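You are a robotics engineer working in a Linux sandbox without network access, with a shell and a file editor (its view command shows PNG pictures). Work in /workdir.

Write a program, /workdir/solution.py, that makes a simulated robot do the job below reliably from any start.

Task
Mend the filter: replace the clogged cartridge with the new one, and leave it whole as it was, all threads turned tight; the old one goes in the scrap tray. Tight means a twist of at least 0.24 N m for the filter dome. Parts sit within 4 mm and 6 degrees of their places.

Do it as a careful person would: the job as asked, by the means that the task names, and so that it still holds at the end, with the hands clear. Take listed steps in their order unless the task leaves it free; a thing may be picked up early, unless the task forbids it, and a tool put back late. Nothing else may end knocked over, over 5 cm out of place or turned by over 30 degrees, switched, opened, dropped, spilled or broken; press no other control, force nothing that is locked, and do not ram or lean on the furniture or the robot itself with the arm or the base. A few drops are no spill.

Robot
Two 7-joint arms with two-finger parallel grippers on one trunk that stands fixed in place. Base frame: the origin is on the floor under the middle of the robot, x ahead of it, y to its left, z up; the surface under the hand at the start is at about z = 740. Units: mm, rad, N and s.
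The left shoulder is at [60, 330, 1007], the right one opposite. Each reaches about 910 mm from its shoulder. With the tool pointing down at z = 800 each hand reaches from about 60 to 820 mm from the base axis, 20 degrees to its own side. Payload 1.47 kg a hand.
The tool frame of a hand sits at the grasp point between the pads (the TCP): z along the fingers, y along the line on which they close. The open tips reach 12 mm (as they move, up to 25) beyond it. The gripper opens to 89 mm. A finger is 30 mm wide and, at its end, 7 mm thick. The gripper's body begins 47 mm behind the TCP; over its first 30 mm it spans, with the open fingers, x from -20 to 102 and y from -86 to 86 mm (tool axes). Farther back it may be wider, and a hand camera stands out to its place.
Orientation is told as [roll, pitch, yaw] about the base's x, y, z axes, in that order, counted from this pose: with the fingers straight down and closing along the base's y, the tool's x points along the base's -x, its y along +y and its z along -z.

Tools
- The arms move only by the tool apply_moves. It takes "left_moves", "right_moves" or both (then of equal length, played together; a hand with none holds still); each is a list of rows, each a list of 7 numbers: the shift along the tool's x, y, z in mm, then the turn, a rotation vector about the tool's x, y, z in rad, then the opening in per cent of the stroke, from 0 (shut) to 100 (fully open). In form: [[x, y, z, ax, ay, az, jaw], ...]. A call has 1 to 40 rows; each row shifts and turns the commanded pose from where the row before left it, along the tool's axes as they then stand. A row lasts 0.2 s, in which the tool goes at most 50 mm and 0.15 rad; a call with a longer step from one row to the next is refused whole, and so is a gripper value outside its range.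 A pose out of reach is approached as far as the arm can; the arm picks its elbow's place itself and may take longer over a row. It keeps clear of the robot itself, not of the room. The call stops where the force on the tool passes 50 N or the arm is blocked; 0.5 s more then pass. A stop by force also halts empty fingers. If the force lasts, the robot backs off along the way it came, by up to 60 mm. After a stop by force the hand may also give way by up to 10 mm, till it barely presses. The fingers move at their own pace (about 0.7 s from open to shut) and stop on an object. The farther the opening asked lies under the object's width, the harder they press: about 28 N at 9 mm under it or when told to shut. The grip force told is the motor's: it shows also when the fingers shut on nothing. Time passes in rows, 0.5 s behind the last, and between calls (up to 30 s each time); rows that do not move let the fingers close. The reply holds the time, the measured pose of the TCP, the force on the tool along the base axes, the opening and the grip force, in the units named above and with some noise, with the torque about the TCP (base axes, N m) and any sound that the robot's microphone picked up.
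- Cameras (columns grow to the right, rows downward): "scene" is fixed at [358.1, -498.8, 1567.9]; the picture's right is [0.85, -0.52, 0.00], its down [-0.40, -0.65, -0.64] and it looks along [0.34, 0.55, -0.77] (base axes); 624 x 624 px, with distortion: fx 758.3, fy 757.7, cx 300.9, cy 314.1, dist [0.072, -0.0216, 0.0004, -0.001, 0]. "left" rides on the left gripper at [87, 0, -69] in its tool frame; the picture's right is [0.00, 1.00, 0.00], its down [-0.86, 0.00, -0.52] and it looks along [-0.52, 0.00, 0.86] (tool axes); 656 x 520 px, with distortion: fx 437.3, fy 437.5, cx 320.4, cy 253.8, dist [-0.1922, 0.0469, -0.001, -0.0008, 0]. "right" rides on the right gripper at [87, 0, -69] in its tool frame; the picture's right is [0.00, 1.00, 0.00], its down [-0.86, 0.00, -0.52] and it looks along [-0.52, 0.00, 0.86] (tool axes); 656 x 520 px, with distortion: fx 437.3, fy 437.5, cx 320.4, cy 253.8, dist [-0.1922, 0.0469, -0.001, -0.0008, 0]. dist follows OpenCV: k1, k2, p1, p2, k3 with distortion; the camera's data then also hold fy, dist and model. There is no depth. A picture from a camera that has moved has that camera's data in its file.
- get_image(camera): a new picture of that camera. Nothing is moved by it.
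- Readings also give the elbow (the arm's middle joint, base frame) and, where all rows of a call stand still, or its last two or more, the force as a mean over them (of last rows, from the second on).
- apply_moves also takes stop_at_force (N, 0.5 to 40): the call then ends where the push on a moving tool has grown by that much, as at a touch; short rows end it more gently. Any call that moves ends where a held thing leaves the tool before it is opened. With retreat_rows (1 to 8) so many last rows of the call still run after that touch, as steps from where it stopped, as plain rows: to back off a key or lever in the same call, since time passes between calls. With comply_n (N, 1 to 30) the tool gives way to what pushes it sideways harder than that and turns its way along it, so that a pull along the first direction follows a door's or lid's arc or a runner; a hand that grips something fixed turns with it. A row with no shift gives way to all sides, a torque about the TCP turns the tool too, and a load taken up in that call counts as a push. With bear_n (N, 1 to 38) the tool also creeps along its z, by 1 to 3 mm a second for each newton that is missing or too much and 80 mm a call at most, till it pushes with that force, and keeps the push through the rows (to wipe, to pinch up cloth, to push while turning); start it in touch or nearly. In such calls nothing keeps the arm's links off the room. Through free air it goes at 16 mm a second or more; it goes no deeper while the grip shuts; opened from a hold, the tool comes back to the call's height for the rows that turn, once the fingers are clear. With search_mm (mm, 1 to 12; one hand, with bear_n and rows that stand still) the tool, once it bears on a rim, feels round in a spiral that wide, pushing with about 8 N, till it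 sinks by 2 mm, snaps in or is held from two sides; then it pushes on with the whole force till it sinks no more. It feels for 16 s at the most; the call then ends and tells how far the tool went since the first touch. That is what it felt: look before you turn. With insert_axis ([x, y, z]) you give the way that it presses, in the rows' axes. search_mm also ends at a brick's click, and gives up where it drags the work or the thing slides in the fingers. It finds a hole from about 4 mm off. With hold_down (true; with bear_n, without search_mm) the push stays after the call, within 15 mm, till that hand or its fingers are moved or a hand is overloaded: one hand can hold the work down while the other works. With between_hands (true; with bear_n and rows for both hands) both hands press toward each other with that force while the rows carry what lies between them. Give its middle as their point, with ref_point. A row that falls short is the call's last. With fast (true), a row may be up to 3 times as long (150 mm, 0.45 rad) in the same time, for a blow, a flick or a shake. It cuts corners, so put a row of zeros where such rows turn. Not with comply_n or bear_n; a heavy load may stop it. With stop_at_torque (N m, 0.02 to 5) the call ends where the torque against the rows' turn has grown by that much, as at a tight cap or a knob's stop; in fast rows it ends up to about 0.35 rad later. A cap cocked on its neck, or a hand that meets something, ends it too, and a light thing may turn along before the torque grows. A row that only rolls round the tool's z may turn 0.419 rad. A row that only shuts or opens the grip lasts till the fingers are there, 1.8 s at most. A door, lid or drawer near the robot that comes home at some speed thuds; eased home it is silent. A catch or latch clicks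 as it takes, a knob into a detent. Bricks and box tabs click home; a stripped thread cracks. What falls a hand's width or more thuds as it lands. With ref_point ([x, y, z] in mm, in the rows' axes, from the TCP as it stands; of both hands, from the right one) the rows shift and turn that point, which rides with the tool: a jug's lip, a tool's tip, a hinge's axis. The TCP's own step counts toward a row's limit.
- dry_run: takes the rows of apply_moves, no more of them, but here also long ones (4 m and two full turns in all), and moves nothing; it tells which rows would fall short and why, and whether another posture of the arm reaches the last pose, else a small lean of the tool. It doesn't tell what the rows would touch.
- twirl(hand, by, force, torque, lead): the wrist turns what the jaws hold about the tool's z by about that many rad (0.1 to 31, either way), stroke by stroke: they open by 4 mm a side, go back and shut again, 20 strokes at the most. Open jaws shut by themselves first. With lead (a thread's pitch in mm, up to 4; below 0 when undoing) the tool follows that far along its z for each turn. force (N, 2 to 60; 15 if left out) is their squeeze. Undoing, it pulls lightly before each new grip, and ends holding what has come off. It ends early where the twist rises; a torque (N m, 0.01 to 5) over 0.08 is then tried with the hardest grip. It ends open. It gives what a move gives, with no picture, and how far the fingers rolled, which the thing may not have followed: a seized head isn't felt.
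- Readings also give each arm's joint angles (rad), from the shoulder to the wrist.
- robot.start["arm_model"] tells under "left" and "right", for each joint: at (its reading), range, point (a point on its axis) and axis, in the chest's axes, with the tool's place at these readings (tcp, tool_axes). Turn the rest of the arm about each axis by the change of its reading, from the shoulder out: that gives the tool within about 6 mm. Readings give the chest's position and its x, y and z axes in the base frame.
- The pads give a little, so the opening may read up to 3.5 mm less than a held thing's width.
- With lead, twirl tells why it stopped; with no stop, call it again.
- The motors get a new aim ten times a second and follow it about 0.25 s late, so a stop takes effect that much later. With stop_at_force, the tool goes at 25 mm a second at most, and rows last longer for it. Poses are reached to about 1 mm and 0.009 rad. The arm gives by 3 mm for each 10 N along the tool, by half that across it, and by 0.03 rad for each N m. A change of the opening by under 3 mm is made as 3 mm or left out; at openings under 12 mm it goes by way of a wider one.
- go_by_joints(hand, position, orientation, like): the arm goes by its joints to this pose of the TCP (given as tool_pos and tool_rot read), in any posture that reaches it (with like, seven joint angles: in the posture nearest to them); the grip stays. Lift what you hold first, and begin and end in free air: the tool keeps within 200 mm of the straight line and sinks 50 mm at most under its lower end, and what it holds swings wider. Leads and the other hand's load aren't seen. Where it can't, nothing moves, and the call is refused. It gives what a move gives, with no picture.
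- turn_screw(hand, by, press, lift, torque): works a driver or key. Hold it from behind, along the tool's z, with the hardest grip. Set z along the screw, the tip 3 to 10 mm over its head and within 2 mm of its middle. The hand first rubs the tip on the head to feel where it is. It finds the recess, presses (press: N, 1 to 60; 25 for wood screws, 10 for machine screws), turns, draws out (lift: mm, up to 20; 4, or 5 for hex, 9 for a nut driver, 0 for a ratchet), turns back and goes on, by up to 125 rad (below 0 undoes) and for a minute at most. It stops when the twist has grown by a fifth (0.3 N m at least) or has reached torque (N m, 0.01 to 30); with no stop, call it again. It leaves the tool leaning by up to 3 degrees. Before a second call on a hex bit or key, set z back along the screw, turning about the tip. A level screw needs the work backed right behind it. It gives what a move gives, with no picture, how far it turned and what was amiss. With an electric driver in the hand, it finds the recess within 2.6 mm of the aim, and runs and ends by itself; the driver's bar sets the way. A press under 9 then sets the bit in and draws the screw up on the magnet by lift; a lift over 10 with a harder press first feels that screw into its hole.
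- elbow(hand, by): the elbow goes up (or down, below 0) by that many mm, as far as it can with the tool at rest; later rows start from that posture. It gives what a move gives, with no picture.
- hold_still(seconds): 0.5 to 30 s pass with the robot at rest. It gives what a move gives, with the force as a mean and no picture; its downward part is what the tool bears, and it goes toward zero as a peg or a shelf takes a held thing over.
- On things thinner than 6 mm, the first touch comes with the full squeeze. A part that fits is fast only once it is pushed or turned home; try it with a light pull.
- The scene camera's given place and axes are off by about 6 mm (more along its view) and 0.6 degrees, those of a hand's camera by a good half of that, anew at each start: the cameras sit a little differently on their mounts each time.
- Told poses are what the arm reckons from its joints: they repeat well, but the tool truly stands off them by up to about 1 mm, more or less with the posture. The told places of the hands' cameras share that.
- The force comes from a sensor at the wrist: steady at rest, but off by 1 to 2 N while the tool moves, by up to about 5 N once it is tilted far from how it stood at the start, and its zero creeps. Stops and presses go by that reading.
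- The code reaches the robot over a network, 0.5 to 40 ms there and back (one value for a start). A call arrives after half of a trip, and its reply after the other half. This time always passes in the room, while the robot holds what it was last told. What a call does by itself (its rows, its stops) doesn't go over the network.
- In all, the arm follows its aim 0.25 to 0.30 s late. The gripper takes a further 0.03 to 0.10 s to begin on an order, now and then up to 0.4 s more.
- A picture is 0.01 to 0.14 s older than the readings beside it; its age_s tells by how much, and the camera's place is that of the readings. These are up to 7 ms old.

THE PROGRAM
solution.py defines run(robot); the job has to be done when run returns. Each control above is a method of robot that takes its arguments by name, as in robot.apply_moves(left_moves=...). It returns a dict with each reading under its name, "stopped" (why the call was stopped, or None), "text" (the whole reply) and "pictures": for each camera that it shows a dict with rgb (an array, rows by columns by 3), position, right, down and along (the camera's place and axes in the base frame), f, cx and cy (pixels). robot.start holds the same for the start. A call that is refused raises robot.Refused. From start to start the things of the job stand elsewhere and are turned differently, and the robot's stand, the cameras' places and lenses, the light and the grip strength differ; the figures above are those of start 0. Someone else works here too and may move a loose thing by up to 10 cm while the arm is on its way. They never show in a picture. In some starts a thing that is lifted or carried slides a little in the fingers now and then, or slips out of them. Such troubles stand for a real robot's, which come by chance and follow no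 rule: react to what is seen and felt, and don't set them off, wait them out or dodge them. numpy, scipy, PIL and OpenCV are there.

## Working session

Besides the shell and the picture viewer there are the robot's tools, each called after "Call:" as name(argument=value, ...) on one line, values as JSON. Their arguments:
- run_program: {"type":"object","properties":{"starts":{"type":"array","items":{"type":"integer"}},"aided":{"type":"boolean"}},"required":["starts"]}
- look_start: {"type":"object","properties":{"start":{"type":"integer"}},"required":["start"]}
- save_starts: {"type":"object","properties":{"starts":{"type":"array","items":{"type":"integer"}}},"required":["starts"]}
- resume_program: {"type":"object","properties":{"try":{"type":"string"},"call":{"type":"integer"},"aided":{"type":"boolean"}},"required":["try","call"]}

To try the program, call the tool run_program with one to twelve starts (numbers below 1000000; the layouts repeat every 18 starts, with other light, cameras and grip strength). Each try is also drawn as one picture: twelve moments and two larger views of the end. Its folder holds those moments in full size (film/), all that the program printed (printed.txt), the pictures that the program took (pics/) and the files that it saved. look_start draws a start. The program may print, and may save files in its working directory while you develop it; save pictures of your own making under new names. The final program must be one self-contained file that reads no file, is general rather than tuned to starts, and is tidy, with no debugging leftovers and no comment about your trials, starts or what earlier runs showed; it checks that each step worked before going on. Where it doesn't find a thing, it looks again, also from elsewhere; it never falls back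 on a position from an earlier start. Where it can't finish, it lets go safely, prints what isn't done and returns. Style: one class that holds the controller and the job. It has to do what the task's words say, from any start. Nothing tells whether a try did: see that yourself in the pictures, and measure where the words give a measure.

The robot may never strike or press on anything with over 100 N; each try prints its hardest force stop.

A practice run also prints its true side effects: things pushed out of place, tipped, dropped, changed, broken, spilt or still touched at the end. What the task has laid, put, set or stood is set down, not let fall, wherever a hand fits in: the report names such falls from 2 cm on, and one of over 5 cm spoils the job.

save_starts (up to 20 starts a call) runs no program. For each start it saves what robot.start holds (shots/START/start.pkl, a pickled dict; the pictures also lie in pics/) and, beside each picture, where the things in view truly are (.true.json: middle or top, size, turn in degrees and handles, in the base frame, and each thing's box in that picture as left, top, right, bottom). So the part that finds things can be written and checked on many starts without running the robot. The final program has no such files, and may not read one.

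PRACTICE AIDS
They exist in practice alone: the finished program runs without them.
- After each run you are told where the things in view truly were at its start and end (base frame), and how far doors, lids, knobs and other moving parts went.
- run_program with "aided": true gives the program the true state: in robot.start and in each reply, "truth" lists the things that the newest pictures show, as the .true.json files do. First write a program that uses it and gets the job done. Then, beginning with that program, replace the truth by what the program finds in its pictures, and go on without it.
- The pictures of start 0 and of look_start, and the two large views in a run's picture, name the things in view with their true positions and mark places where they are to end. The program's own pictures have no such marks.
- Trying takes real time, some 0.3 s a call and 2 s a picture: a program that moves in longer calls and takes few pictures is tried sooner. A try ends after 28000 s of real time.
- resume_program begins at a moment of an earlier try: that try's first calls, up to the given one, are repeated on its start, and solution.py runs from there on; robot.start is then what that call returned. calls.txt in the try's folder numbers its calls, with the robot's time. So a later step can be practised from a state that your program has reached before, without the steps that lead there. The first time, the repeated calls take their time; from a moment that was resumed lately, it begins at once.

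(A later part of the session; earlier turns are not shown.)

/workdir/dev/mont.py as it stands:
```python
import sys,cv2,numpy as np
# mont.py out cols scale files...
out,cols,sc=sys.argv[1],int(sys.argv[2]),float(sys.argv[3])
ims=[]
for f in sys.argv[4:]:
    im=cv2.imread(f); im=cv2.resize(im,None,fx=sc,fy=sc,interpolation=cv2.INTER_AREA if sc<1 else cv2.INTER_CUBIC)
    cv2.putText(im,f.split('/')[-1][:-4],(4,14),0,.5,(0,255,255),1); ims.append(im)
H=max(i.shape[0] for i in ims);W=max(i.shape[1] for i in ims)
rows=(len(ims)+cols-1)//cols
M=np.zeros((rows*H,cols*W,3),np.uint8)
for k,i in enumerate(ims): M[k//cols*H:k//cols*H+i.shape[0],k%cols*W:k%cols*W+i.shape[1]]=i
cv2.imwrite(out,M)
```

```bash
cd /workdir; fs=""; for s in 106 107 108 109 110 111 112 113 114 115 116 117; do a=($(ls runs/039_start$s/pics/*left.png)); n=${#a[@]}; echo $s $n $(ls runs/039_start$s/pics/*left.png | tail -22 | xargs -n1 basename | cut -c1-3 | tr '\n' ' '); fs="$fs ${a[$((n-9))]}"; done; python3 dev/mont.py v/a.png 4 0.55 $fs; awk '{print $1,$2,$4}' runs/039_start108/calls.txt | tail -90 | tr '\n' ';'
```

```text
106 49 133 137 141 150 154 156 160 163 179 183 185 193 196 202 205 208 215 218 227 229 231 265
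107 37 064 072 075 082 112 114 119 122 132 136 139 143 146 158 161 164 170 173 185 188 190 224
108 47 139 145 148 155 158 160 167 170 179 183 185 190 193 217 219 221 243 245 247 250 252 270
109 37 065 069 073 080 106 108 114 117 125 129 131 136 139 148 151 153 161 164 174 177 179 211
110 42 087 092 095 102 131 133 141 144 151 155 157 161 165 177 180 182 188 192 199 202 204 235
111 37 062 066 070 077 103 105 112 115 125 129 131 135 138 151 154 156 161 165 173 176 178 210
112 42 087 092 095 102 128 130 138 141 151 154 157 162 165 174 178 180 185 188 196 198 200 231
113 47 143 146 148 155 180 182 190 193 199 203 205 210 213 223 226 228 234 238 244 247 249 280
114 37 062 070 073 080 108 111 118 121 131 135 137 142 145 159 163 165 173 176 184 186 188 219
115 42 097 102 105 112 138 141 146 149 157 160 162 166 170 178 183 185 192 196 205 208 210 244
116 37 066 071 075 082 114 116 123 127 134 138 140 145 148 161 165 167 175 178 188 190 192 227
117 42 090 096 100 106 135 137 144 148 156 160 162 166 169 185 188 190 194 198 205 208 210 240
150 317.8 apply_moves;151 320.0 apply_moves;152 321.4 apply_moves;153 322.9 apply_moves;154 324.3 apply_moves;155 324.3 get_image;156 327.0 apply_moves;157 327.0 dry_run;158 330.2 apply_moves;159 330.2 get_image;160 332.9 apply_moves;161 332.9 get_image;162 334.7 apply_moves;163 335.9 apply_moves;164 337.8 apply_moves;165 337.9 get_image;166 338.1 dry_run;167 343.3 apply_moves;168 343.3 get_image;169 349.3 apply_moves;170 350.4 apply_moves;171 351.6 apply_moves;172 352.8 apply_moves;173 354.2 apply_moves;174 355.1 apply_moves;175 356.3 apply_moves;176 357.8 apply_moves;177 358.7 apply_moves;178 359.9 apply_moves;179 361.3 apply_moves;180 362.2 apply_moves;181 363.4 apply_moves;182 364.6 apply_moves;183 365.7 apply_moves;184 367.2 apply_moves;185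 368.1 apply_moves;186 369.6 apply_moves;187 370.9 apply_moves;188 372.7 apply_moves;189 374.3 apply_moves;190 374.3 get_image;191 381.9 apply_moves;192 382.0 get_image;193 384.7 apply_moves;194 384.7 get_image;195 386.2 apply_moves;196 387.4 apply_moves;197 388.5 apply_moves;198 390.1 apply_moves;199 402.2 apply_moves;200 404.0 apply_moves;201 411.2 apply_moves;202 412.6 apply_moves;203 425.5 apply_moves;204 427.3 apply_moves;205 434.5 apply_moves;206 435.8 apply_moves;207 446.4 apply_moves;208 448.6 apply_moves;209 455.7 apply_moves;210 457.3 apply_moves;211 458.8 apply_moves;212 460.2 apply_moves;213 460.2 get_image;214 468.6 apply_moves;215 468.6 get_image;216 470.4 apply_moves;217 470.5 get_image;218 478.5 apply_moves;219 478.6 get_image;220 481.3 apply_moves;221 481.3 get_image;222 482.8 apply_moves;223 484.0 apply_moves;224 485.3 apply_moves;225 496.4 apply_moves;226 497.8 apply_moves;227 503.9 apply_moves;228 505.5 apply_moves;229 506.7 apply_moves;230 507.8 apply_moves;231 509.0 apply_moves;232 510.1 apply_moves;233 511.3 apply_moves;234 512.5 apply_moves;235 513.8 apply_moves;236 515.4 apply_moves;237 516.9 apply_moves;238 516.9 get_image;239 524.7 apply_moves;
```

View /workdir/v/a.png

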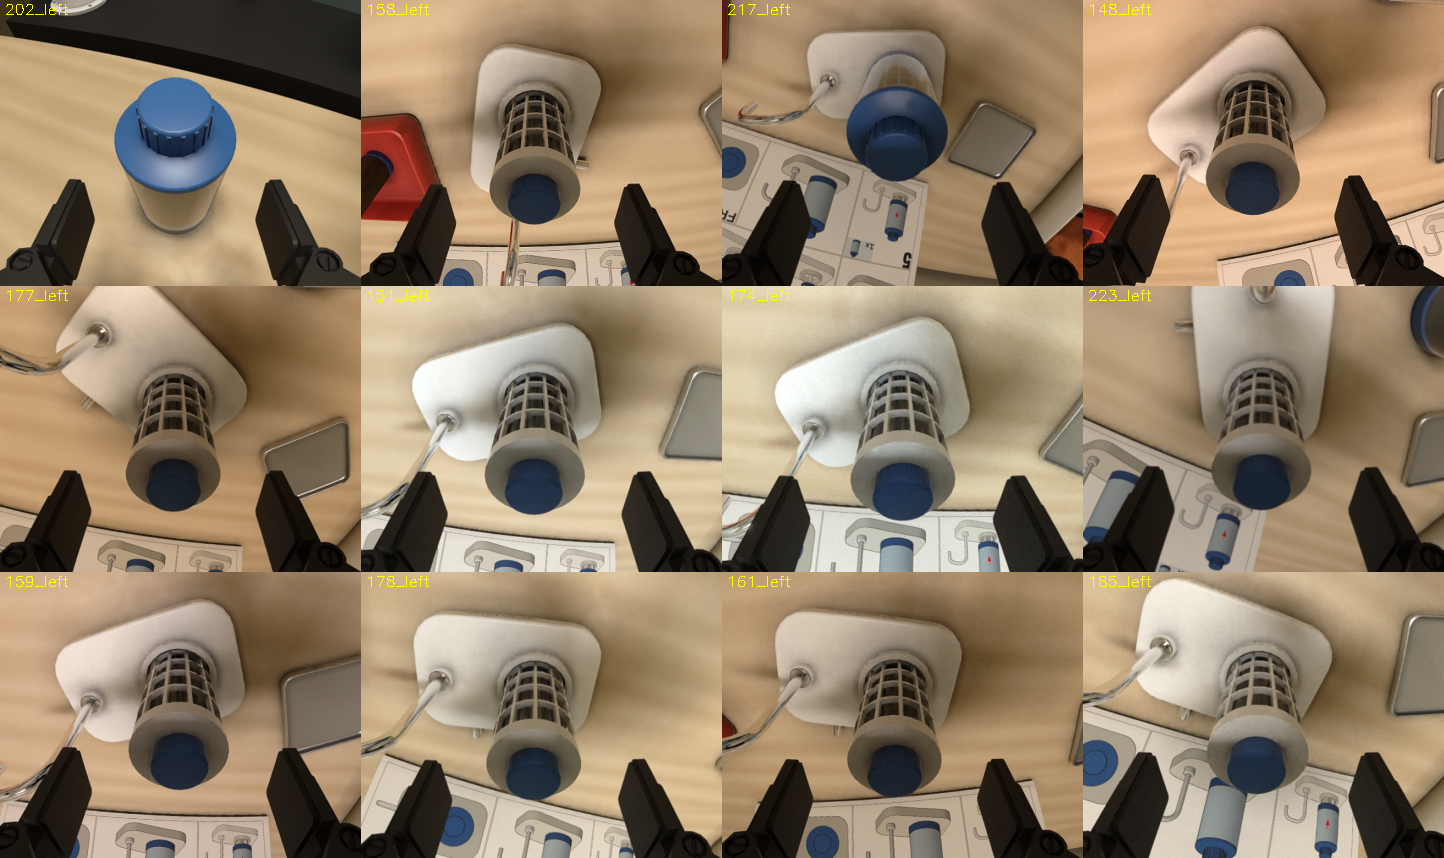

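```bash
cd /workdir && python3 dev/mont.py v/a.png 5 0.45 $(for n in 154 156 160 163 179 183 185 193 196 218; do echo runs/039_start106/pics/${n}_left.png; done) $(for n in 179 183 217 243 270; do echo runs/039_start108/pics/${n}_left.png; done)
```

```text
(no output)
```

View /workdir/v/a.png

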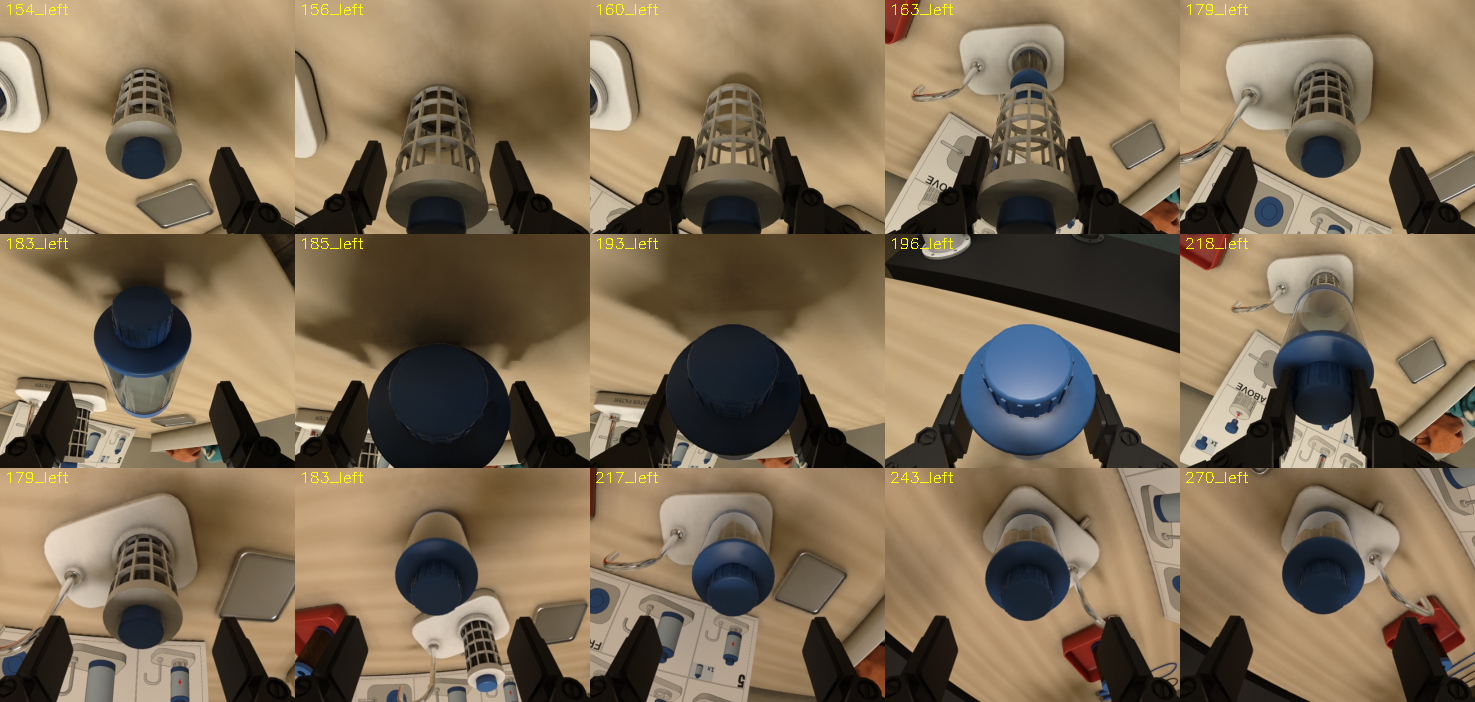

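View /workdir/runs/039_start113/film.png

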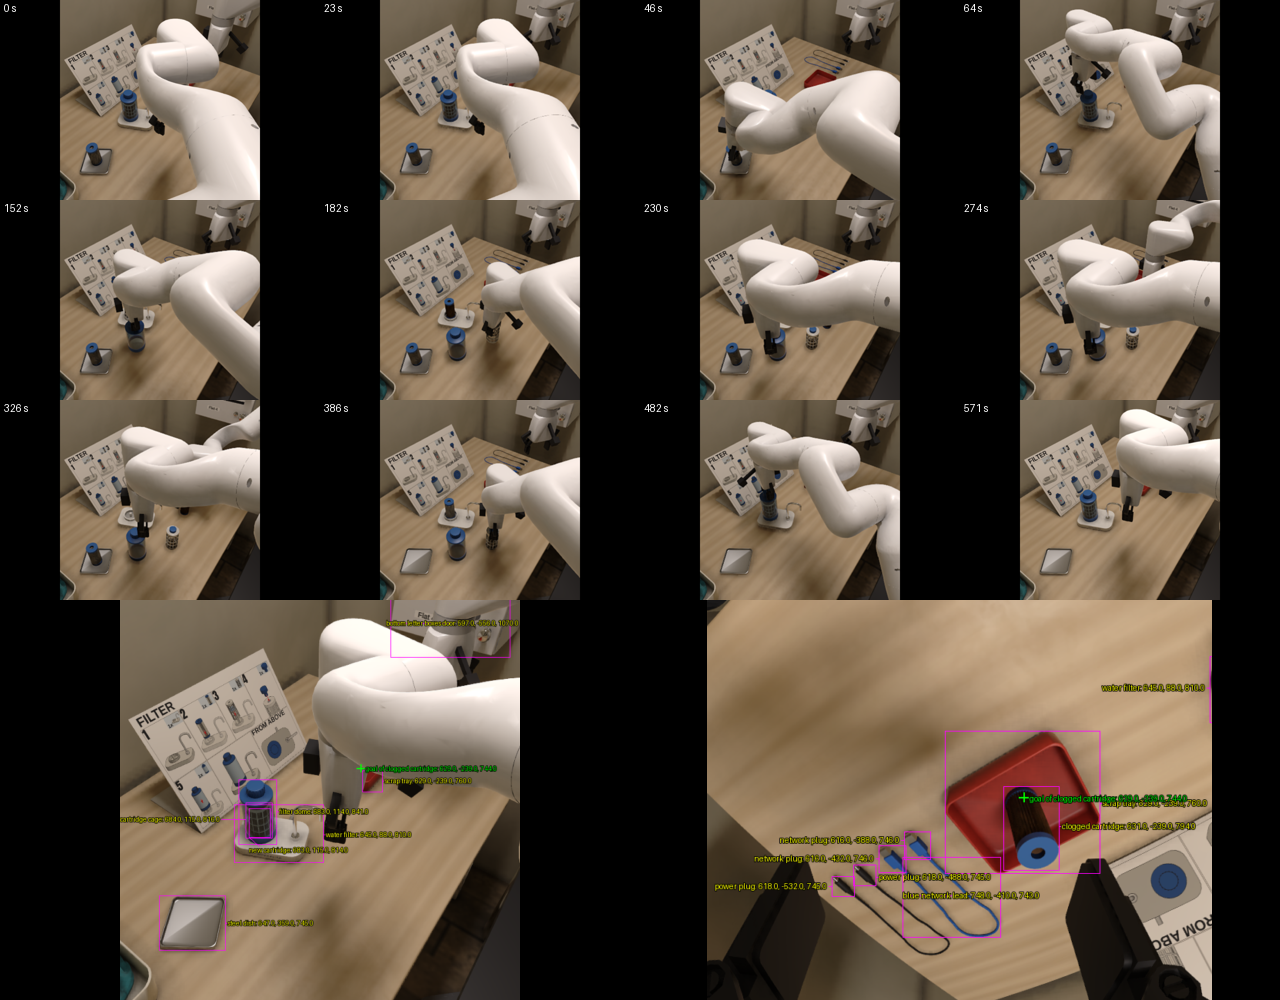

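Call:
run_program(starts=[118,119,120,121,122,123,124,125,126,127,128,129])

```text
start 118: the program ran to its end; ended at 470 s after 194 calls; force stops 0; side effects: none; picture: runs/040_start118/film.png
truly, at the start (base frame, mm): water filter middle [570.0, 23.0, 810.0], turned -98.0 degrees; new cartridge middle [608.0, 265.0, 794.0], turned 112.0 degrees; cartridge cage middle [568.0, 70.0, 816.0], turned -98.0 degrees; filter dome middle [568.0, 70.0, 841.0], turned -98.0 degrees; clogged cartridge middle [568.0, 70.0, 814.0], turned -98.0 degrees; scrap top [648.0, -257.0, 744.0], turned -91.0 degrees; scrap tray middle [648.0, -257.0, 760.0], turned -91.0 degrees; steel dish middle [608.0, 265.0, 745.0], turned -68.0 degrees; network plug middle [566.0, -438.0, 746.0], turned 90.0 degrees
truly, at the end (base frame, mm): water filter middle [570.0, 24.0, 810.0], turned -98.0 degrees; new cartridge middle [569.0, 71.0, 814.0], turned 91.0 degrees; cartridge cage middle [568.0, 71.0, 816.0], turned -98.0 degrees; filter dome middle [568.0, 71.0, 841.0], turned 92.0 degrees; clogged cartridge middle [650.0, -257.0, 794.0], turned -129.0 degrees; scrap top [648.0, -257.0, 744.0], turned -91.0 degrees; network plug middle [566.0, -438.0, 746.0], turned 90.0 degrees; network plug middle [566.0, -482.0, 746.0], turned 90.0 degrees; power plug middle [568.0, -538.0, 745.0], turned 90.0 degrees; scrap tray middle [648.0, -257.0, 760.0], turned -91.0 degrees; power plug middle [568.0, -582.0, 745.0], turned 90.0 degrees; blue network lead middle [698.0, -460.0, 743.0]; steel dish middle [608.0, 265.0, 745.0], turned -68.0 degrees; black power lead middle [698.0, -560.0, 742.0]
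The dome is on its seat and took a twist of 0.35 N m.
The filter is mended.

start 119: the program ran to its end; ended at 451 s after 194 calls; force stops 0; side effects: none; picture: runs/040_start119/film.png
truly, at the start (base frame, mm): water filter middle [530.0, -31.0, 810.0], turned -148.0 degrees; new cartridge middle [600.0, 260.0, 794.0], turned 99.0 degrees; cartridge cage middle [564.0, 1.0, 816.0], turned -148.0 degrees; filter dome middle [564.0, 1.0, 841.0], turned -148.0 degrees; clogged cartridge middle [564.0, 1.0, 814.0], turned -148.0 degrees; scrap top [564.0, -277.0, 744.0], turned -118.0 degrees; scrap tray middle [564.0, -277.0, 760.0], turned -118.0 degrees
truly, at the end (base frame, mm): water filter middle [530.0, -30.0, 810.0], turned -148.0 degrees; new cartridge middle [565.0, 1.0, 814.0], turned 72.0 degrees; cartridge cage middle [565.0, 1.0, 816.0], turned -148.0 degrees; filter dome middle [565.0, 1.0, 841.0], turned 39.0 degrees; clogged cartridge middle [566.0, -277.0, 794.0], turned -175.0 degrees; scrap top [565.0, -276.0, 744.0], turned -118.0 degrees; scrap tray middle [565.0, -276.0, 760.0], turned -118.0 degrees; network plug middle [566.0, -488.0, 746.0], turned 90.0 degrees; network plug middle [566.0, -532.0, 746.0], turned 90.0 degrees; power plug middle [568.0, -588.0, 745.0], turned 90.0 degrees; blue network lead middle [698.0, -510.0, 743.0]; power plug middle [568.0, -632.0, 745.0], turned 90.0 degrees; filter leaflet middle [832.0, -164.0, 873.0], turned -95.0 degrees
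The dome is on its seat and took a twist of 0.37 N m.
The filter is mended.

start 120: the program ran to its end; ended at 496 s after 206 calls; force stops 0; side effects: none; picture: runs/040_start120/film.png
truly, at the start (base frame, mm): water filter middle [524.0, 28.0, 810.0], turned -86.0 degrees; new cartridge middle [617.0, 332.0, 794.0], turned 88.0 degrees; cartridge cage middle [512.0, 74.0, 816.0], turned -86.0 degrees; filter dome middle [512.0, 74.0, 841.0], turned -86.0 degrees; clogged cartridge middle [512.0, 74.0, 814.0], turned -86.0 degrees; scrap top [623.0, -263.0, 744.0], turned -79.0 degrees; steel dish middle [617.0, 332.0, 745.0], turned -92.0 degrees; scrap tray middle [623.0, -263.0, 760.0], turned -79.0 degrees
truly, at the end (base frame, mm): water filter middle [524.0, 28.0, 810.0], turned -86.0 degrees; new cartridge middle [513.0, 74.0, 814.0], turned 40.0 degrees; cartridge cage middle [512.0, 74.0, 816.0], turned -67.0 degrees; filter dome middle [512.0, 74.0, 841.0], turned -59.0 degrees; clogged cartridge middle [625.0, -276.0, 794.0], turned -64.0 degrees; scrap top [623.0, -263.0, 744.0], turned -79.0 degrees; scrap tray middle [623.0, -263.0, 760.0], turned -79.0 degrees; network plug middle [566.0, -388.0, 746.0], turned 90.0 degrees; network plug middle [566.0, -432.0, 746.0], turned 90.0 degrees; power plug middle [568.0, -488.0, 745.0], turned 90.0 degrees; blue network lead middle [698.0, -410.0, 743.0]; power plug middle [568.0, -532.0, 745.0], turned 90.0 degrees; black power lead middle [698.0, -510.0, 742.0]
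Trouble: the dome slipped out of the fingers
The dome is on its seat and took a twist of 0.34 N m.
The filter is mended.

start 121: the program ran to its end; ended at 667 s after 318 calls; force stops 0; side effects: none; picture: runs/040_start121/film.png
truly, at the start (base frame, mm): water filter middle [684.0, 115.0, 810.0], turned -111.0 degrees; new cartridge middle [579.0, 395.0, 794.0], turned 74.0 degrees; cartridge cage middle [692.0, 161.0, 816.0], turned -111.0 degrees; sealing stopper middle [692.0, 161.0, 865.0], turned -111.0 degrees; filter dome middle [692.0, 161.0, 841.0], turned -111.0 degrees; clogged cartridge middle [692.0, 161.0, 814.0], turned -111.0 degrees; scrap top [627.0, -145.0, 744.0], turned -97.0 degrees; scrap tray middle [627.0, -145.0, 760.0], turned -97.0 degrees; network plug middle [566.0, -338.0, 746.0], turned 90.0 degrees; bottom letter boxes door middle [547.0, -506.0, 1070.0], turned to 0.0 degrees (shut 0.0, open 105.0); network plug middle [566.0, -382.0, 746.0], turned 90.0 degrees; power plug middle [568.0, -438.0, 745.0], turned 90.0 degrees
truly, at the end (base frame, mm): water filter middle [684.0, 115.0, 810.0], turned -111.0 degrees; new cartridge middle [692.0, 162.0, 814.0], turned 50.0 degrees; cartridge cage middle [692.0, 162.0, 816.0], turned -136.0 degrees; filter dome middle [692.0, 162.0, 841.0], turned 65.0 degrees; clogged cartridge middle [629.0, -145.0, 794.0], turned 176.0 degrees; scrap top [627.0, -145.0, 744.0], turned -97.0 degrees; bottom letter boxes door middle [547.0, -506.0, 1070.0], turned to 0.0 degrees (shut 0.0, open 105.0); network plug middle [566.0, -338.0, 746.0], turned 90.0 degrees; network plug middle [566.0, -382.0, 746.0], turned 90.0 degrees; scrap tray middle [627.0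, -145.0, 760.0], turned -97.0 degrees; power plug middle [568.0, -438.0, 745.0], turned 90.0 degrees; power plug middle [568.0, -482.0, 745.0], turned 90.0 degrees; blue network lead middle [698.0, -360.0, 743.0]; steel dish middle [579.0, 395.0, 745.0], turned -106.0 degrees; black power lead middle [698.0, -460.0, 742.0]
truly, parts that move: bottom letter boxes door turns from 0 (shut) to 105 (open) degrees: 0 at the start, 0 to 0 on the way, 0 at the end
Trouble: the cage met something on its way in
Could not set the part aside: something is in the way under the cage
Could not set the part aside: something is in the way under the cage
Could not set the part aside: something is in the way under the cage
The dome is on its seat and took a twist of 0.35 N m.
The filter is mended.

start 122: the program ran to its end; ended at 495 s after 213 calls; force stops 0; side effects: none; picture: runs/040_start122/film.png
truly, at the start (base frame, mm): water filter middle [691.0, 67.0, 810.0], turned -94.0 degrees; new cartridge middle [697.0, 292.0, 794.0], turned 78.0 degrees; cartridge cage middle [686.0, 114.0, 816.0], turned -94.0 degrees; sealing stopper middle [686.0, 114.0, 865.0], turned -94.0 degrees; filter dome middle [686.0, 114.0, 841.0], turned -94.0 degrees; clogged cartridge middle [686.0, 114.0, 814.0], turned -94.0 degrees; scrap top [722.0, -229.0, 744.0], turned -93.0 degrees; scrap tray middle [722.0, -229.0, 760.0], turned -93.0 degrees; network plug middle [616.0, -388.0, 746.0], turned 90.0 degrees; bottom letter boxes door middle [597.0, -556.0, 1070.0], turned to 0.0 degrees (shut 0.0, open 105.0)
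truly, at the end (base frame, mm): water filter middle [691.0, 67.0, 810.0], turned -94.0 degrees; new cartridge middle [686.0, 114.0, 814.0], turned 79.0 degrees; cartridge cage middle [686.0, 114.0, 816.0], turned -133.0 degrees; filter dome middle [686.0, 114.0, 841.0], turned 79.0 degrees; clogged cartridge middle [723.0, -230.0, 794.0], turned -119.0 degrees; scrap top [722.0, -229.0, 744.0], turned -93.0 degrees; bottom letter boxes door middle [597.0, -556.0, 1070.0], turned to 0.0 degrees (shut 0.0, open 105.0); network plug middle [616.0, -388.0, 746.0], turned 90.0 degrees; network plug middle [616.0, -432.0, 746.0], turned 90.0 degrees; power plug middle [618.0, -488.0, 745.0], turned 90.0 degrees; power plug middle [618.0, -532.0, 745.0], turned 90.0 degrees; scrap tray middle [722.0, -229.0, 760.0], turned -93.0 degrees; blue network lead middle [748.0, -410.0, 743.0]; steel dish middle [697.0, 292.0, 745.0], turned -102.0 degrees; black power lead middle [748.0, -510.0, 742.0]
truly, parts that move: bottom letter boxes door turns from 0 (shut) to 105 (open) degrees: 0 at the start, 0 to 0 on the way, 0 at the end
The dome is on its seat and took a twist of 0.36 N m.
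The filter is mended.

start 123: the program ran to its end; ended at 488 s after 212 calls; force stops 0; side effects: none; picture: runs/040_start123/film.png
truly, at the start (base frame, mm): water filter middle [635.0, -3.0, 810.0], turned -142.0 degrees; new cartridge middle [683.0, 214.0, 794.0], turned 67.0 degrees; cartridge cage middle [666.0, 32.0, 816.0], turned -142.0 degrees; filter dome middle [666.0, 32.0, 841.0], turned -142.0 degrees; clogged cartridge middle [666.0, 32.0, 814.0], turned -142.0 degrees; scrap top [726.0, -272.0, 744.0], turned -99.0 degrees; scrap tray middle [726.0, -272.0, 760.0], turned -99.0 degrees
truly, at the end (base frame, mm): water filter middle [634.0, -2.0, 810.0], turned -143.0 degrees; new cartridge middle [667.0, 32.0, 814.0], turned 50.0 degrees; cartridge cage middle [667.0, 32.0, 816.0], turned -142.0 degrees; filter dome middle [666.0, 33.0, 841.0], turned 38.0 degrees; clogged cartridge middle [728.0, -271.0, 794.0], turned 163.0 degrees; scrap top [726.0, -272.0, 744.0], turned -99.0 degrees; network plug middle [666.0, -488.0, 746.0], turned 90.0 degrees; scrap tray middle [726.0, -272.0, 760.0], turned -99.0 degrees; network plug middle [666.0, -532.0, 746.0], turned 90.0 degrees; steel dish middle [683.0, 214.0, 745.0], turned -113.0 degrees; power plug middle [668.0, -588.0, 745.0], turned 90.0 degrees
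The dome is on its seat and took a twist of 0.34 N m.
The filter is mended.

start 124: the program ran to its end; ended at 497 s after 200 calls; force stops 0; side effects: none; picture: runs/040_start124/film.png
truly, at the start (base frame, mm): water filter middle [597.0, -53.0, 810.0], turned -58.0 degrees; new cartridge middle [619.0, 299.0, 794.0], turned 67.0 degrees; cartridge cage middle [566.0, -18.0, 816.0], turned -58.0 degrees; filter dome middle [566.0, -18.0, 841.0], turned -58.0 degrees; clogged cartridge middle [566.0, -18.0, 814.0], turned -58.0 degrees; scrap top [565.0, -295.0, 744.0], turned -97.0 degrees
truly, at the end (base frame, mm): water filter middle [597.0, -53.0, 810.0], turned -58.0 degrees; new cartridge middle [567.0, -18.0, 814.0], turned 19.0 degrees; cartridge cage middle [567.0, -19.0, 816.0], turned -93.0 degrees; filter dome middle [566.0, -18.0, 841.0], turned -115.0 degrees; clogged cartridge middle [567.0, -295.0, 794.0], turned -103.0 degrees; scrap top [565.0, -295.0, 744.0], turned -97.0 degrees; bottom letter boxes door middle [547.0, -606.0, 1070.0], turned to 0.0 degrees (shut 0.0, open 105.0); network plug middle [566.0, -438.0, 746.0], turned 90.0 degrees; network plug middle [566.0, -482.0, 746.0], turned 90.0 degrees; power plug middle [568.0, -538.0, 745.0], turned 90.0 degrees; power plug middle [568.0, -582.0, 745.0], turned 90.0 degrees; scrap tray middle [565.0, -295.0, 760.0], turned -97.0 degrees; blue network lead middle [698.0, -460.0, 743.0]; black power lead middle [698.0, -560.0, 742.0]; steel dish middle [619.0, 299.0, 745.0], turned -113.0 degrees
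truly, parts that move: bottom letter boxes door turns from 0 (shut) to 105 (open) degrees: 0 at the start, 0 to 0 on the way, 0 at the end
Trouble: the dome slipped out of the fingers
The dome is on its seat and took a twist of 0.35 N m.
The filter is mended.

start 125: the program ran to its end; ended at 448 s after 188 calls; force stops 0; side effects: none; picture: runs/040_start125/film.png
truly, at the start (base frame, mm): water filter middle [596.0, -29.0, 810.0], turned -19.0 degrees; new cartridge middle [582.0, 233.0, 794.0], turned 127.0 degrees; cartridge cage middle [549.0, -22.0, 816.0], turned -19.0 degrees; filter dome middle [549.0, -22.0, 841.0], turned -19.0 degrees; clogged cartridge middle [549.0, -22.0, 814.0], turned -19.0 degrees; scrap top [601.0, -227.0, 744.0], turned -94.0 degrees; scrap tray middle [601.0, -227.0, 760.0], turned -94.0 degrees; steel dish middle [582.0, 233.0, 745.0], turned -53.0 degrees; network plug middle [566.0, -438.0, 746.0], turned 90.0 degrees
truly, at the end (base frame, mm): water filter middle [596.0, -29.0, 810.0], turned -19.0 degrees; new cartridge middle [550.0, -23.0, 814.0], turned 102.0 degrees; cartridge cage middle [549.0, -23.0, 816.0], turned -20.0 degrees; filter dome middle [549.0, -22.0, 841.0], turned 173.0 degrees; clogged cartridge middle [602.0, -227.0, 794.0], turned -40.0 degrees; scrap top [601.0, -227.0, 744.0], turned -94.0 degrees; bottom letter boxes door middle [547.0, -606.0, 1070.0], turned to 0.0 degrees (shut 0.0, open 105.0); network plug middle [566.0, -482.0, 746.0], turned 90.0 degrees; network plug middle [566.0, -438.0, 746.0], turned 90.0 degrees; power plug middle [568.0, -538.0, 745.0], turned 90.0 degrees; power plug middle [568.0, -582.0, 745.0], turned 90.0 degrees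; blue network lead middle [698.0, -460.0, 743.0]; black power lead middle [698.0, -560.0, 742.0]; scrap tray middle [601.0, -227.0, 760.0], turned -94.0 degrees; steel dish middle [582.0, 233.0, 745.0], turned -53.0 degrees
truly, parts that move: bottom letter boxes door turns from 0 (shut) to 105 (open) degrees: 0 at the start, 0 to 0 on the way, 0 at the end
The dome is on its seat and took a twist of 0.34 N m.
The filter is mended.

start 126: the program ran to its end; ended at 481 s after 213 calls; force stops 0; side effects: none; picture: runs/040_start126/film.png
truly, at the start (base frame, mm): water filter middle [640.0, 43.0, 810.0], turned -69.0 degrees; new cartridge middle [660.0, 253.0, 794.0], turned 88.0 degrees; cartridge cage middle [615.0, 83.0, 816.0], turned -69.0 degrees; sealing stopper middle [615.0, 83.0, 865.0], turned -69.0 degrees; filter dome middle [615.0, 83.0, 841.0], turned -69.0 degrees; clogged cartridge middle [615.0, 83.0, 814.0], turned -69.0 degrees; scrap top [621.0, -224.0, 744.0], turned -87.0 degrees; scrap tray middle [621.0, -224.0, 760.0], turned -87.0 degrees; network plug middle [566.0, -438.0, 746.0], turned 90.0 degrees
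truly, at the end (base frame, mm): water filter middle [641.0, 43.0, 810.0], turned -69.0 degrees; new cartridge middle [616.0, 83.0, 814.0], turned 76.0 degrees; cartridge cage middle [616.0, 83.0, 816.0], turned -69.0 degrees; filter dome middle [616.0, 83.0, 841.0], turned 137.0 degrees; clogged cartridge middle [623.0, -223.0, 794.0], turned -130.0 degrees; scrap top [621.0, -224.0, 744.0], turned -87.0 degrees; scrap tray middle [621.0, -224.0, 760.0], turned -87.0 degrees; network plug middle [566.0, -438.0, 746.0], turned 90.0 degrees; network plug middle [566.0, -482.0, 746.0], turned 90.0 degrees; power plug middle [568.0, -538.0, 745.0], turned 90.0 degrees; steel dish middle [660.0, 253.0, 745.0], turned -92.0 degrees; blue network lead middle [698.0, -460.0, 743.0]; power plug middle [568.0, -582.0, 745.0], turned 90.0 degrees
The dome is on its seat and took a twist of 0.36 N m.
The filter is mended.

start 127: the program ran to its end; ended at 531 s after 215 calls; force stops 0; side effects: none; picture: runs/040_start127/film.png
truly, at the start (base frame, mm): water filter middle [520.0, -99.0, 810.0], turned -65.0 degrees; new cartridge middle [569.0, 188.0, 794.0], turned 96.0 degrees; cartridge cage middle [493.0, -61.0, 816.0], turned -65.0 degrees; filter dome middle [493.0, -61.0, 841.0], turned -65.0 degrees; clogged cartridge middle [493.0, -61.0, 814.0], turned -65.0 degrees; scrap top [644.0, -402.0, 744.0], turned -115.0 degrees; steel dish middle [569.0, 188.0, 745.0], turned -84.0 degrees
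truly, at the end (base frame, mm): water filter middle [520.0, -98.0, 810.0], turned -65.0 degrees; new cartridge middle [493.0, -60.0, 814.0], turned 104.0 degrees; cartridge cage middle [493.0, -60.0, 816.0], turned -71.0 degrees; filter dome middle [493.0, -60.0, 841.0], turned 91.0 degrees; clogged cartridge middle [644.0, -403.0, 794.0], turned -89.0 degrees; scrap top [644.0, -402.0, 744.0], turned -115.0 degrees; network plug middle [566.0, -538.0, 746.0], turned 90.0 degrees; network plug middle [566.0, -582.0, 746.0], turned 90.0 degrees; power plug middle [568.0, -638.0, 745.0], turned 90.0 degrees; power plug middle [568.0, -682.0, 745.0], turned 90.0 degrees; scrap tray middle [644.0, -402.0, 760.0], turned -115.0 degrees; blue network lead middle [698.0, -560.0, 743.0]; steel dish middle [569.0, 188.0, 745.0], turned -84.0 degrees; black power lead middle [698.0, -660.0, 742.0]
Trouble: the dome slipped out of the fingers
The dome is on its seat and took a twist of 0.36 N m.
The filter is mended.

start 128: the program ran to its end; ended at 485 s after 207 calls; force stops 0; side effects: none; picture: runs/040_start128/film.png
truly, at the start (base frame, mm): water filter middle [577.0, 86.0, 810.0], turned -126.0 degrees; new cartridge middle [673.0, 311.0, 794.0], turned 123.0 degrees; cartridge cage middle [597.0, 128.0, 816.0], turned -126.0 degrees; filter dome middle [597.0, 128.0, 841.0], turned -126.0 degrees; clogged cartridge middle [597.0, 128.0, 814.0], turned -126.0 degrees; scrap top [729.0, -236.0, 744.0], turned -82.0 degrees
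truly, at the end (base frame, mm): water filter middle [577.0, 86.0, 810.0], turned -126.0 degrees; new cartridge middle [598.0, 128.0, 814.0], turned 105.0 degrees; cartridge cage middle [598.0, 128.0, 816.0], turned -127.0 degrees; filter dome middle [597.0, 128.0, 841.0], turned 78.0 degrees; clogged cartridge middle [729.0, -236.0, 794.0], turned -179.0 degrees; scrap top [729.0, -236.0, 744.0], turned -82.0 degrees; network plug middle [616.0, -388.0, 746.0], turned 90.0 degrees; network plug middle [616.0, -432.0, 746.0], turned 90.0 degrees; power plug middle [618.0, -488.0, 745.0], turned 90.0 degrees; power plug middle [618.0, -532.0, 745.0], turned 90.0 degrees; scrap tray middle [729.0, -236.0, 760.0], turned -82.0 degrees; blue network lead middle [748.0, -410.0, 743.0]; steel dish middle [673.0, 311.0, 745.0], turned -57.0 degrees; black power lead middle [748.0, -510.0, 742.0]
The dome is on its seat and took a twist of 0.36 N m.
The filter is mended.

start 129: the program ran to its end; ended at 465 s after 209 calls; force stops 0; side effects: none; picture: runs/040_start129/film.png
truly, at the start (base frame, mm): water filter middle [565.0, 40.0, 810.0], turned -75.0 degrees; new cartridge middle [571.0, 286.0, 794.0], turned 86.0 degrees; cartridge cage middle [545.0, 83.0, 816.0], turned -75.0 degrees; filter dome middle [545.0, 83.0, 841.0], turned -75.0 degrees; clogged cartridge middle [545.0, 83.0, 814.0], turned -75.0 degrees; scrap top [577.0, -300.0, 744.0], turned -66.0 degrees; scrap tray middle [577.0, -300.0, 760.0], turned -66.0 degrees; steel dish middle [571.0, 286.0, 745.0], turned -94.0 degrees
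truly, at the end (base frame, mm): water filter middle [565.0, 40.0, 810.0], turned -75.0 degrees; new cartridge middle [546.0, 83.0, 814.0], turned 65.0 degrees; cartridge cage middle [545.0, 83.0, 816.0], turned -74.0 degrees; filter dome middle [545.0, 83.0, 841.0], turned 129.0 degrees; clogged cartridge middle [577.0, -301.0, 794.0], turned -112.0 degrees; scrap top [577.0, -300.0, 744.0], turned -66.0 degrees; scrap tray middle [577.0, -300.0, 760.0], turned -66.0 degrees; network plug middle [566.0, -438.0, 746.0], turned 90.0 degrees; network plug middle [566.0, -482.0, 746.0], turned 90.0 degrees; steel dish middle [571.0, 286.0, 745.0], turned -94.0 degrees; power plug middle [568.0, -538.0, 745.0], turned 90.0 degrees; blue network lead middle [698.0, -460.0, 743.0]; power plug middle [568.0, -582.0, 745.0], turned 90.0 degrees
The dome is on its seat and took a twist of 0.36 N m.
The filter is mended.
```

```bash
cd /workdir; cmp solution.py dev/final_2.py; ls runs/040_start121/pics/ | tr '\n' ' '; echo; awk '{print $1,$2,substr($4,1,3)}' runs/040_start121/calls.txt | sed -n 140,270p | tr '\n' ';'
```

```text
000_left.json 000_left.png 000_right.json 000_right.png 000_scene.json 000_scene.png 002_right.json 002_right.png 005_right.json 005_right.png 007_right.json 007_right.png 010_right.json 010_right.png 016_left.json 016_left.png 018_left.json 018_left.png 021_left.json 021_left.png 023_left.json 023_left.png 026_left.json 026_left.png 028_left.json 028_left.png 031_left.json 031_left.png 033_left.json 033_left.png 037_left.json 037_left.png 040_left.json 040_left.png 046_left.json 046_left.png 051_left.json 051_left.png 058_left.json 058_left.png 061_left.json 061_left.png 064_left.json 064_left.png 069_left.json 069_left.png 073_left.json 073_left.png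 080_left.json 080_left.png 083_left.json 083_left.png 085_left.json 085_left.png 093_left.json 093_left.png 097_left.json 097_left.png 103_left.json 103_left.png 108_right.json 108_right.png 110_right.json 110_right.png 117_right.json 117_right.png 120_right.json 120_right.png 127_right.json 127_right.png 132_left.json 132_left.png 134_left.json 134_left.png 141_left.json 141_left.png 145_left.json 145_left.png 154_left.json 154_left.png 159_left.json 159_left.png 161_left.json 161_left.png 166_left.json 166_left.png 170_left.json 170_left.png 179_left.json 179_left.png 186_left.json 186_left.png 194_left.json 194_left.png 202_left.json 202_left.png 205_left.json 205_left.png 207_left.json 207_left.png 209_left.json 209_left.png 211_left.json 211_left.png 213_left.json 213_left.png 216_left.json 216_left.png 218_left.json 218_left.png 220_left.json 220_left.png 222_left.json 222_left.png 225_left.json 225_left.png 227_left.json 227_left.png 229_left.json 229_left.png 231_left.json 231_left.png 233_left.json 233_left.png 235_left.json 235_left.png 239_left.json 239_left.png 241_left.json 241_left.png 248_left.json 248_left.png 251_left.json 251_left.png 263_left.json 263_left.png 267_left.json 267_left.png 269_left.json 269_left.png 277_left.json 277_left.png 281_left.json 281_left.png 296_left.json 296_left.png 299_left.json 299_left.png 301_left.json 301_left.png 307_left.json 307_left.png 310_left.json 310_left.png 317_left.json 317_left.png 319_left.json 319_left.png 321_left.json 321_left.png 354_left.json 354_left.png 
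140 305.4 app;141 306.5 app;142 308.6 app;143 308.7 get;144 309.0 dry;145 313.0 app;146 313.0 get;147 315.6 app;148 316.7 app;149 323.3 app;150 324.4 app;151 325.5 app;152 325.6 dry;153 330.1 app;154 330.1 get;155 331.6 app;156 334.2 app;157 335.2 app;158 336.4 app;159 336.4 dry;160 342.0 app;161 342.0 get;162 343.4 app;163 346.0 app;164 347.0 app;165 348.1 app;166 348.1 dry;167 352.3 app;168 352.3 get;169 353.8 app;170 356.4 app;171 357.4 app;172 358.4 app;173 359.7 app;174 361.5 app;175 362.8 app;176 362.8 get;177 367.5 app;178 367.5 get;179 370.5 app;180 370.5 get;181 373.8 app;182 373.8 get;183 377.2 app;184 377.2 get;185 383.2 app;186 383.2 get;187 388.2 app;188 388.2 get;189 391.6 app;190 391.6 get;191 395.0 app;192 395.0 get;193 405.9 app;194 405.9 get;195 410.4 app;196 410.4 get;197 413.6 app;198 413.6 get;199 417.2 app;200 417.2 get;201 422.2 app;202 422.2 get;203 425.6 app;204 425.6 get;205 429.0 app;206 429.0 get;207 432.7 dry;208 435.1 app;209 435.1 get;210 437.8 app;211 437.8 get;212 439.3 app;213 440.4 app;214 441.6 app;215 442.9 app;216 444.1 app;217 448.0 app;218 448.0 get;219 448.4 dry;220 452.5 app;221 452.5 get;222 455.4 app;223 461.9 app;224 462.6 app;225 463.8 app;226 464.9 app;227 466.0 app;228 468.4 app;229 469.7 app;230 471.3 app;231 472.6 app;232 472.6 get;233 473.1 dry;234 481.7 app;235 483.3 app;236 483.3 get;237 485.8 app;238 485.8 get;239 487.2 app;240 488.3 app;241 489.5 app;242 490.8 app;243 491.9 app;244 493.9 app;245 493.9 get;246 494.1 dry;247 502.7 app;248 503.6 app;249 503.6 get;250 505.7 app;251 506.9 app;252 508.0 app;253 509.1 app;254 510.9 app;255 511.6 app;256 512.8 app;257 513.9 app;258 515.0 app;259 517.2 app;260 518.9 app;261 520.5 app;262 522.0 app;263 522.0 get;264 522.2 dry;265 525.1 app;266 525.1 get;267 527.7 app;268 527.7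 get;269 529.1 app;270 530.2 app;
```

```bash
cd /workdir && python3 dev/mont.py v/a.png 5 0.5 $(for n in 154 159 161 166 170 179 186 194 202 205 209 239 248 251 263 269 277 281 296 354; do echo runs/040_start121/pics/${n}_left.png; done)
```

```text
(no output)
```

View /workdir/v/a.png

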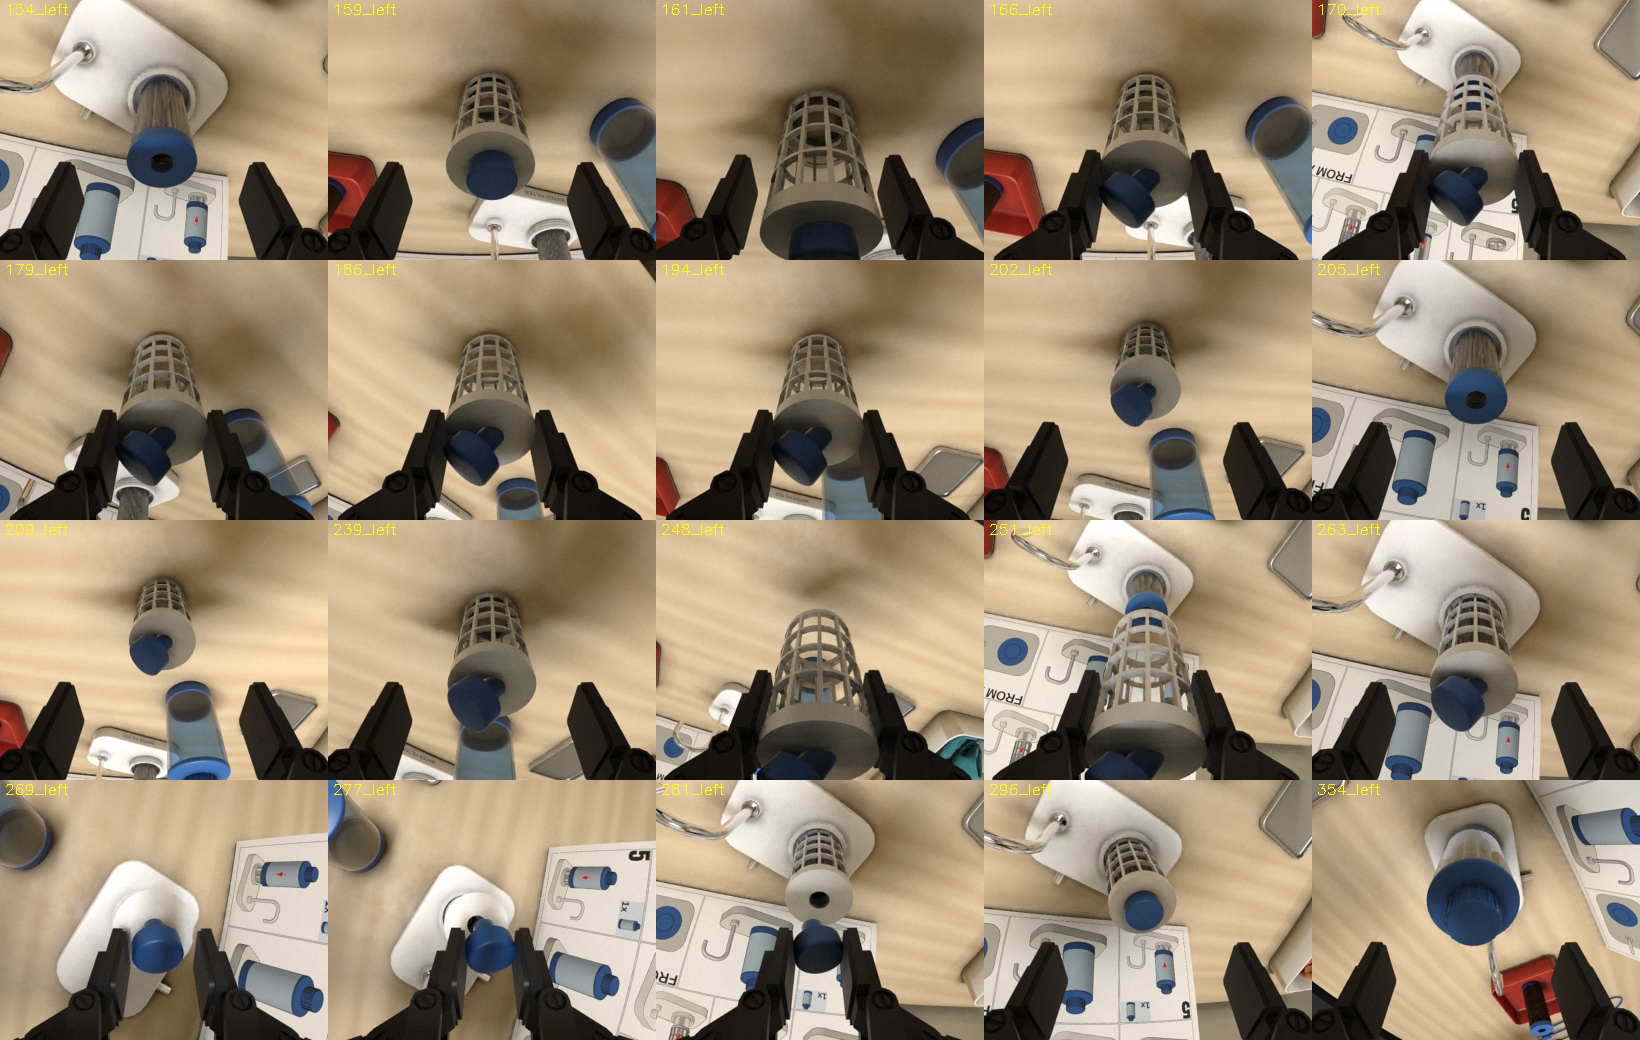

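```bash
cd /workdir && cat runs/040_start121/pics/166_left.json; echo; cat dev/data.py | head -60; ls dev
```

```text
{"position": [412.5, 80.6, 936.5], "right": [0.0176, 0.9998, -0.0039], "down": [0.8525, -0.013, 0.5225], "along": [0.5224, -0.0125, -0.8526], "f": 437.3, "cx": 320.4, "cy": 253.8, "fy": 437.5, "dist": [-0.1922, 0.0469, -0.001, -0.0008, 0], "model": "radial", "age_s": 0.051}
import pickle,cv2,numpy as np,glob
def load(run):
    L=pickle.load(open(glob.glob(f'/workdir/runs/{run}')[0]+'/log.pkl','rb'))
    for l in L:
        if l['pic']['rgb'].ndim<3: l['pic']['rgb']=cv2.imdecode(l['pic']['rgb'],1)
    return L
def sheet(ims,labels,cols,sc,out='/workdir/v/a.png'):
    ims=[cv2.resize(np.ascontiguousarray(i[:,:,::-1]),None,fx=sc,fy=sc,interpolation=cv2.INTER_AREA if sc<1 else cv2.INTER_CUBIC) for i in ims]
    H=max(i.shape[0] for i in ims);W=max(i.shape[1] for i in ims);rows=(len(ims)+cols-1)//cols
    M=np.zeros((rows*H,cols*W,3),np.uint8)
    for k,i in enumerate(ims):
        cv2.putText(i,str(labels[k]),(4,14),0,.45,(0,255,255),1)
        M[k//cols*H:k//cols*H+i.shape[0],k%cols*W:k%cols*W+i.shape[1]]=i
    cv2.imwrite(out,M)
b0.py
b1.py
b2.py
base.py
brief.sh
build.py
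col.py
data.py
devtail.py
e1.py
e2.py
e3.py
e4.py
e5.py
e6.py
e_.py
ed.py
final_1.py
final_2.py
job.py
job_c4.py
job_c6.py
kin.py
mont.py
moved.py
rect.py
rep.sh
samples.py
shape.py
show.py
slides.py
t1.py
t10.py
t2.py
t3.py
t4.py
t5.py
t6.py
t7.py
t8.py
t9.py
top.py
trail.py
u1.py
u2.py
u3.py
v0.py
v0drop.py
vis.py
vis_a.py
vis_c4.py
vis_c6.py
w1.py
w2.py
w3.py
w4.py
w5.py
w6.py
w7.py
x1.py
x2.py
x3.py
```

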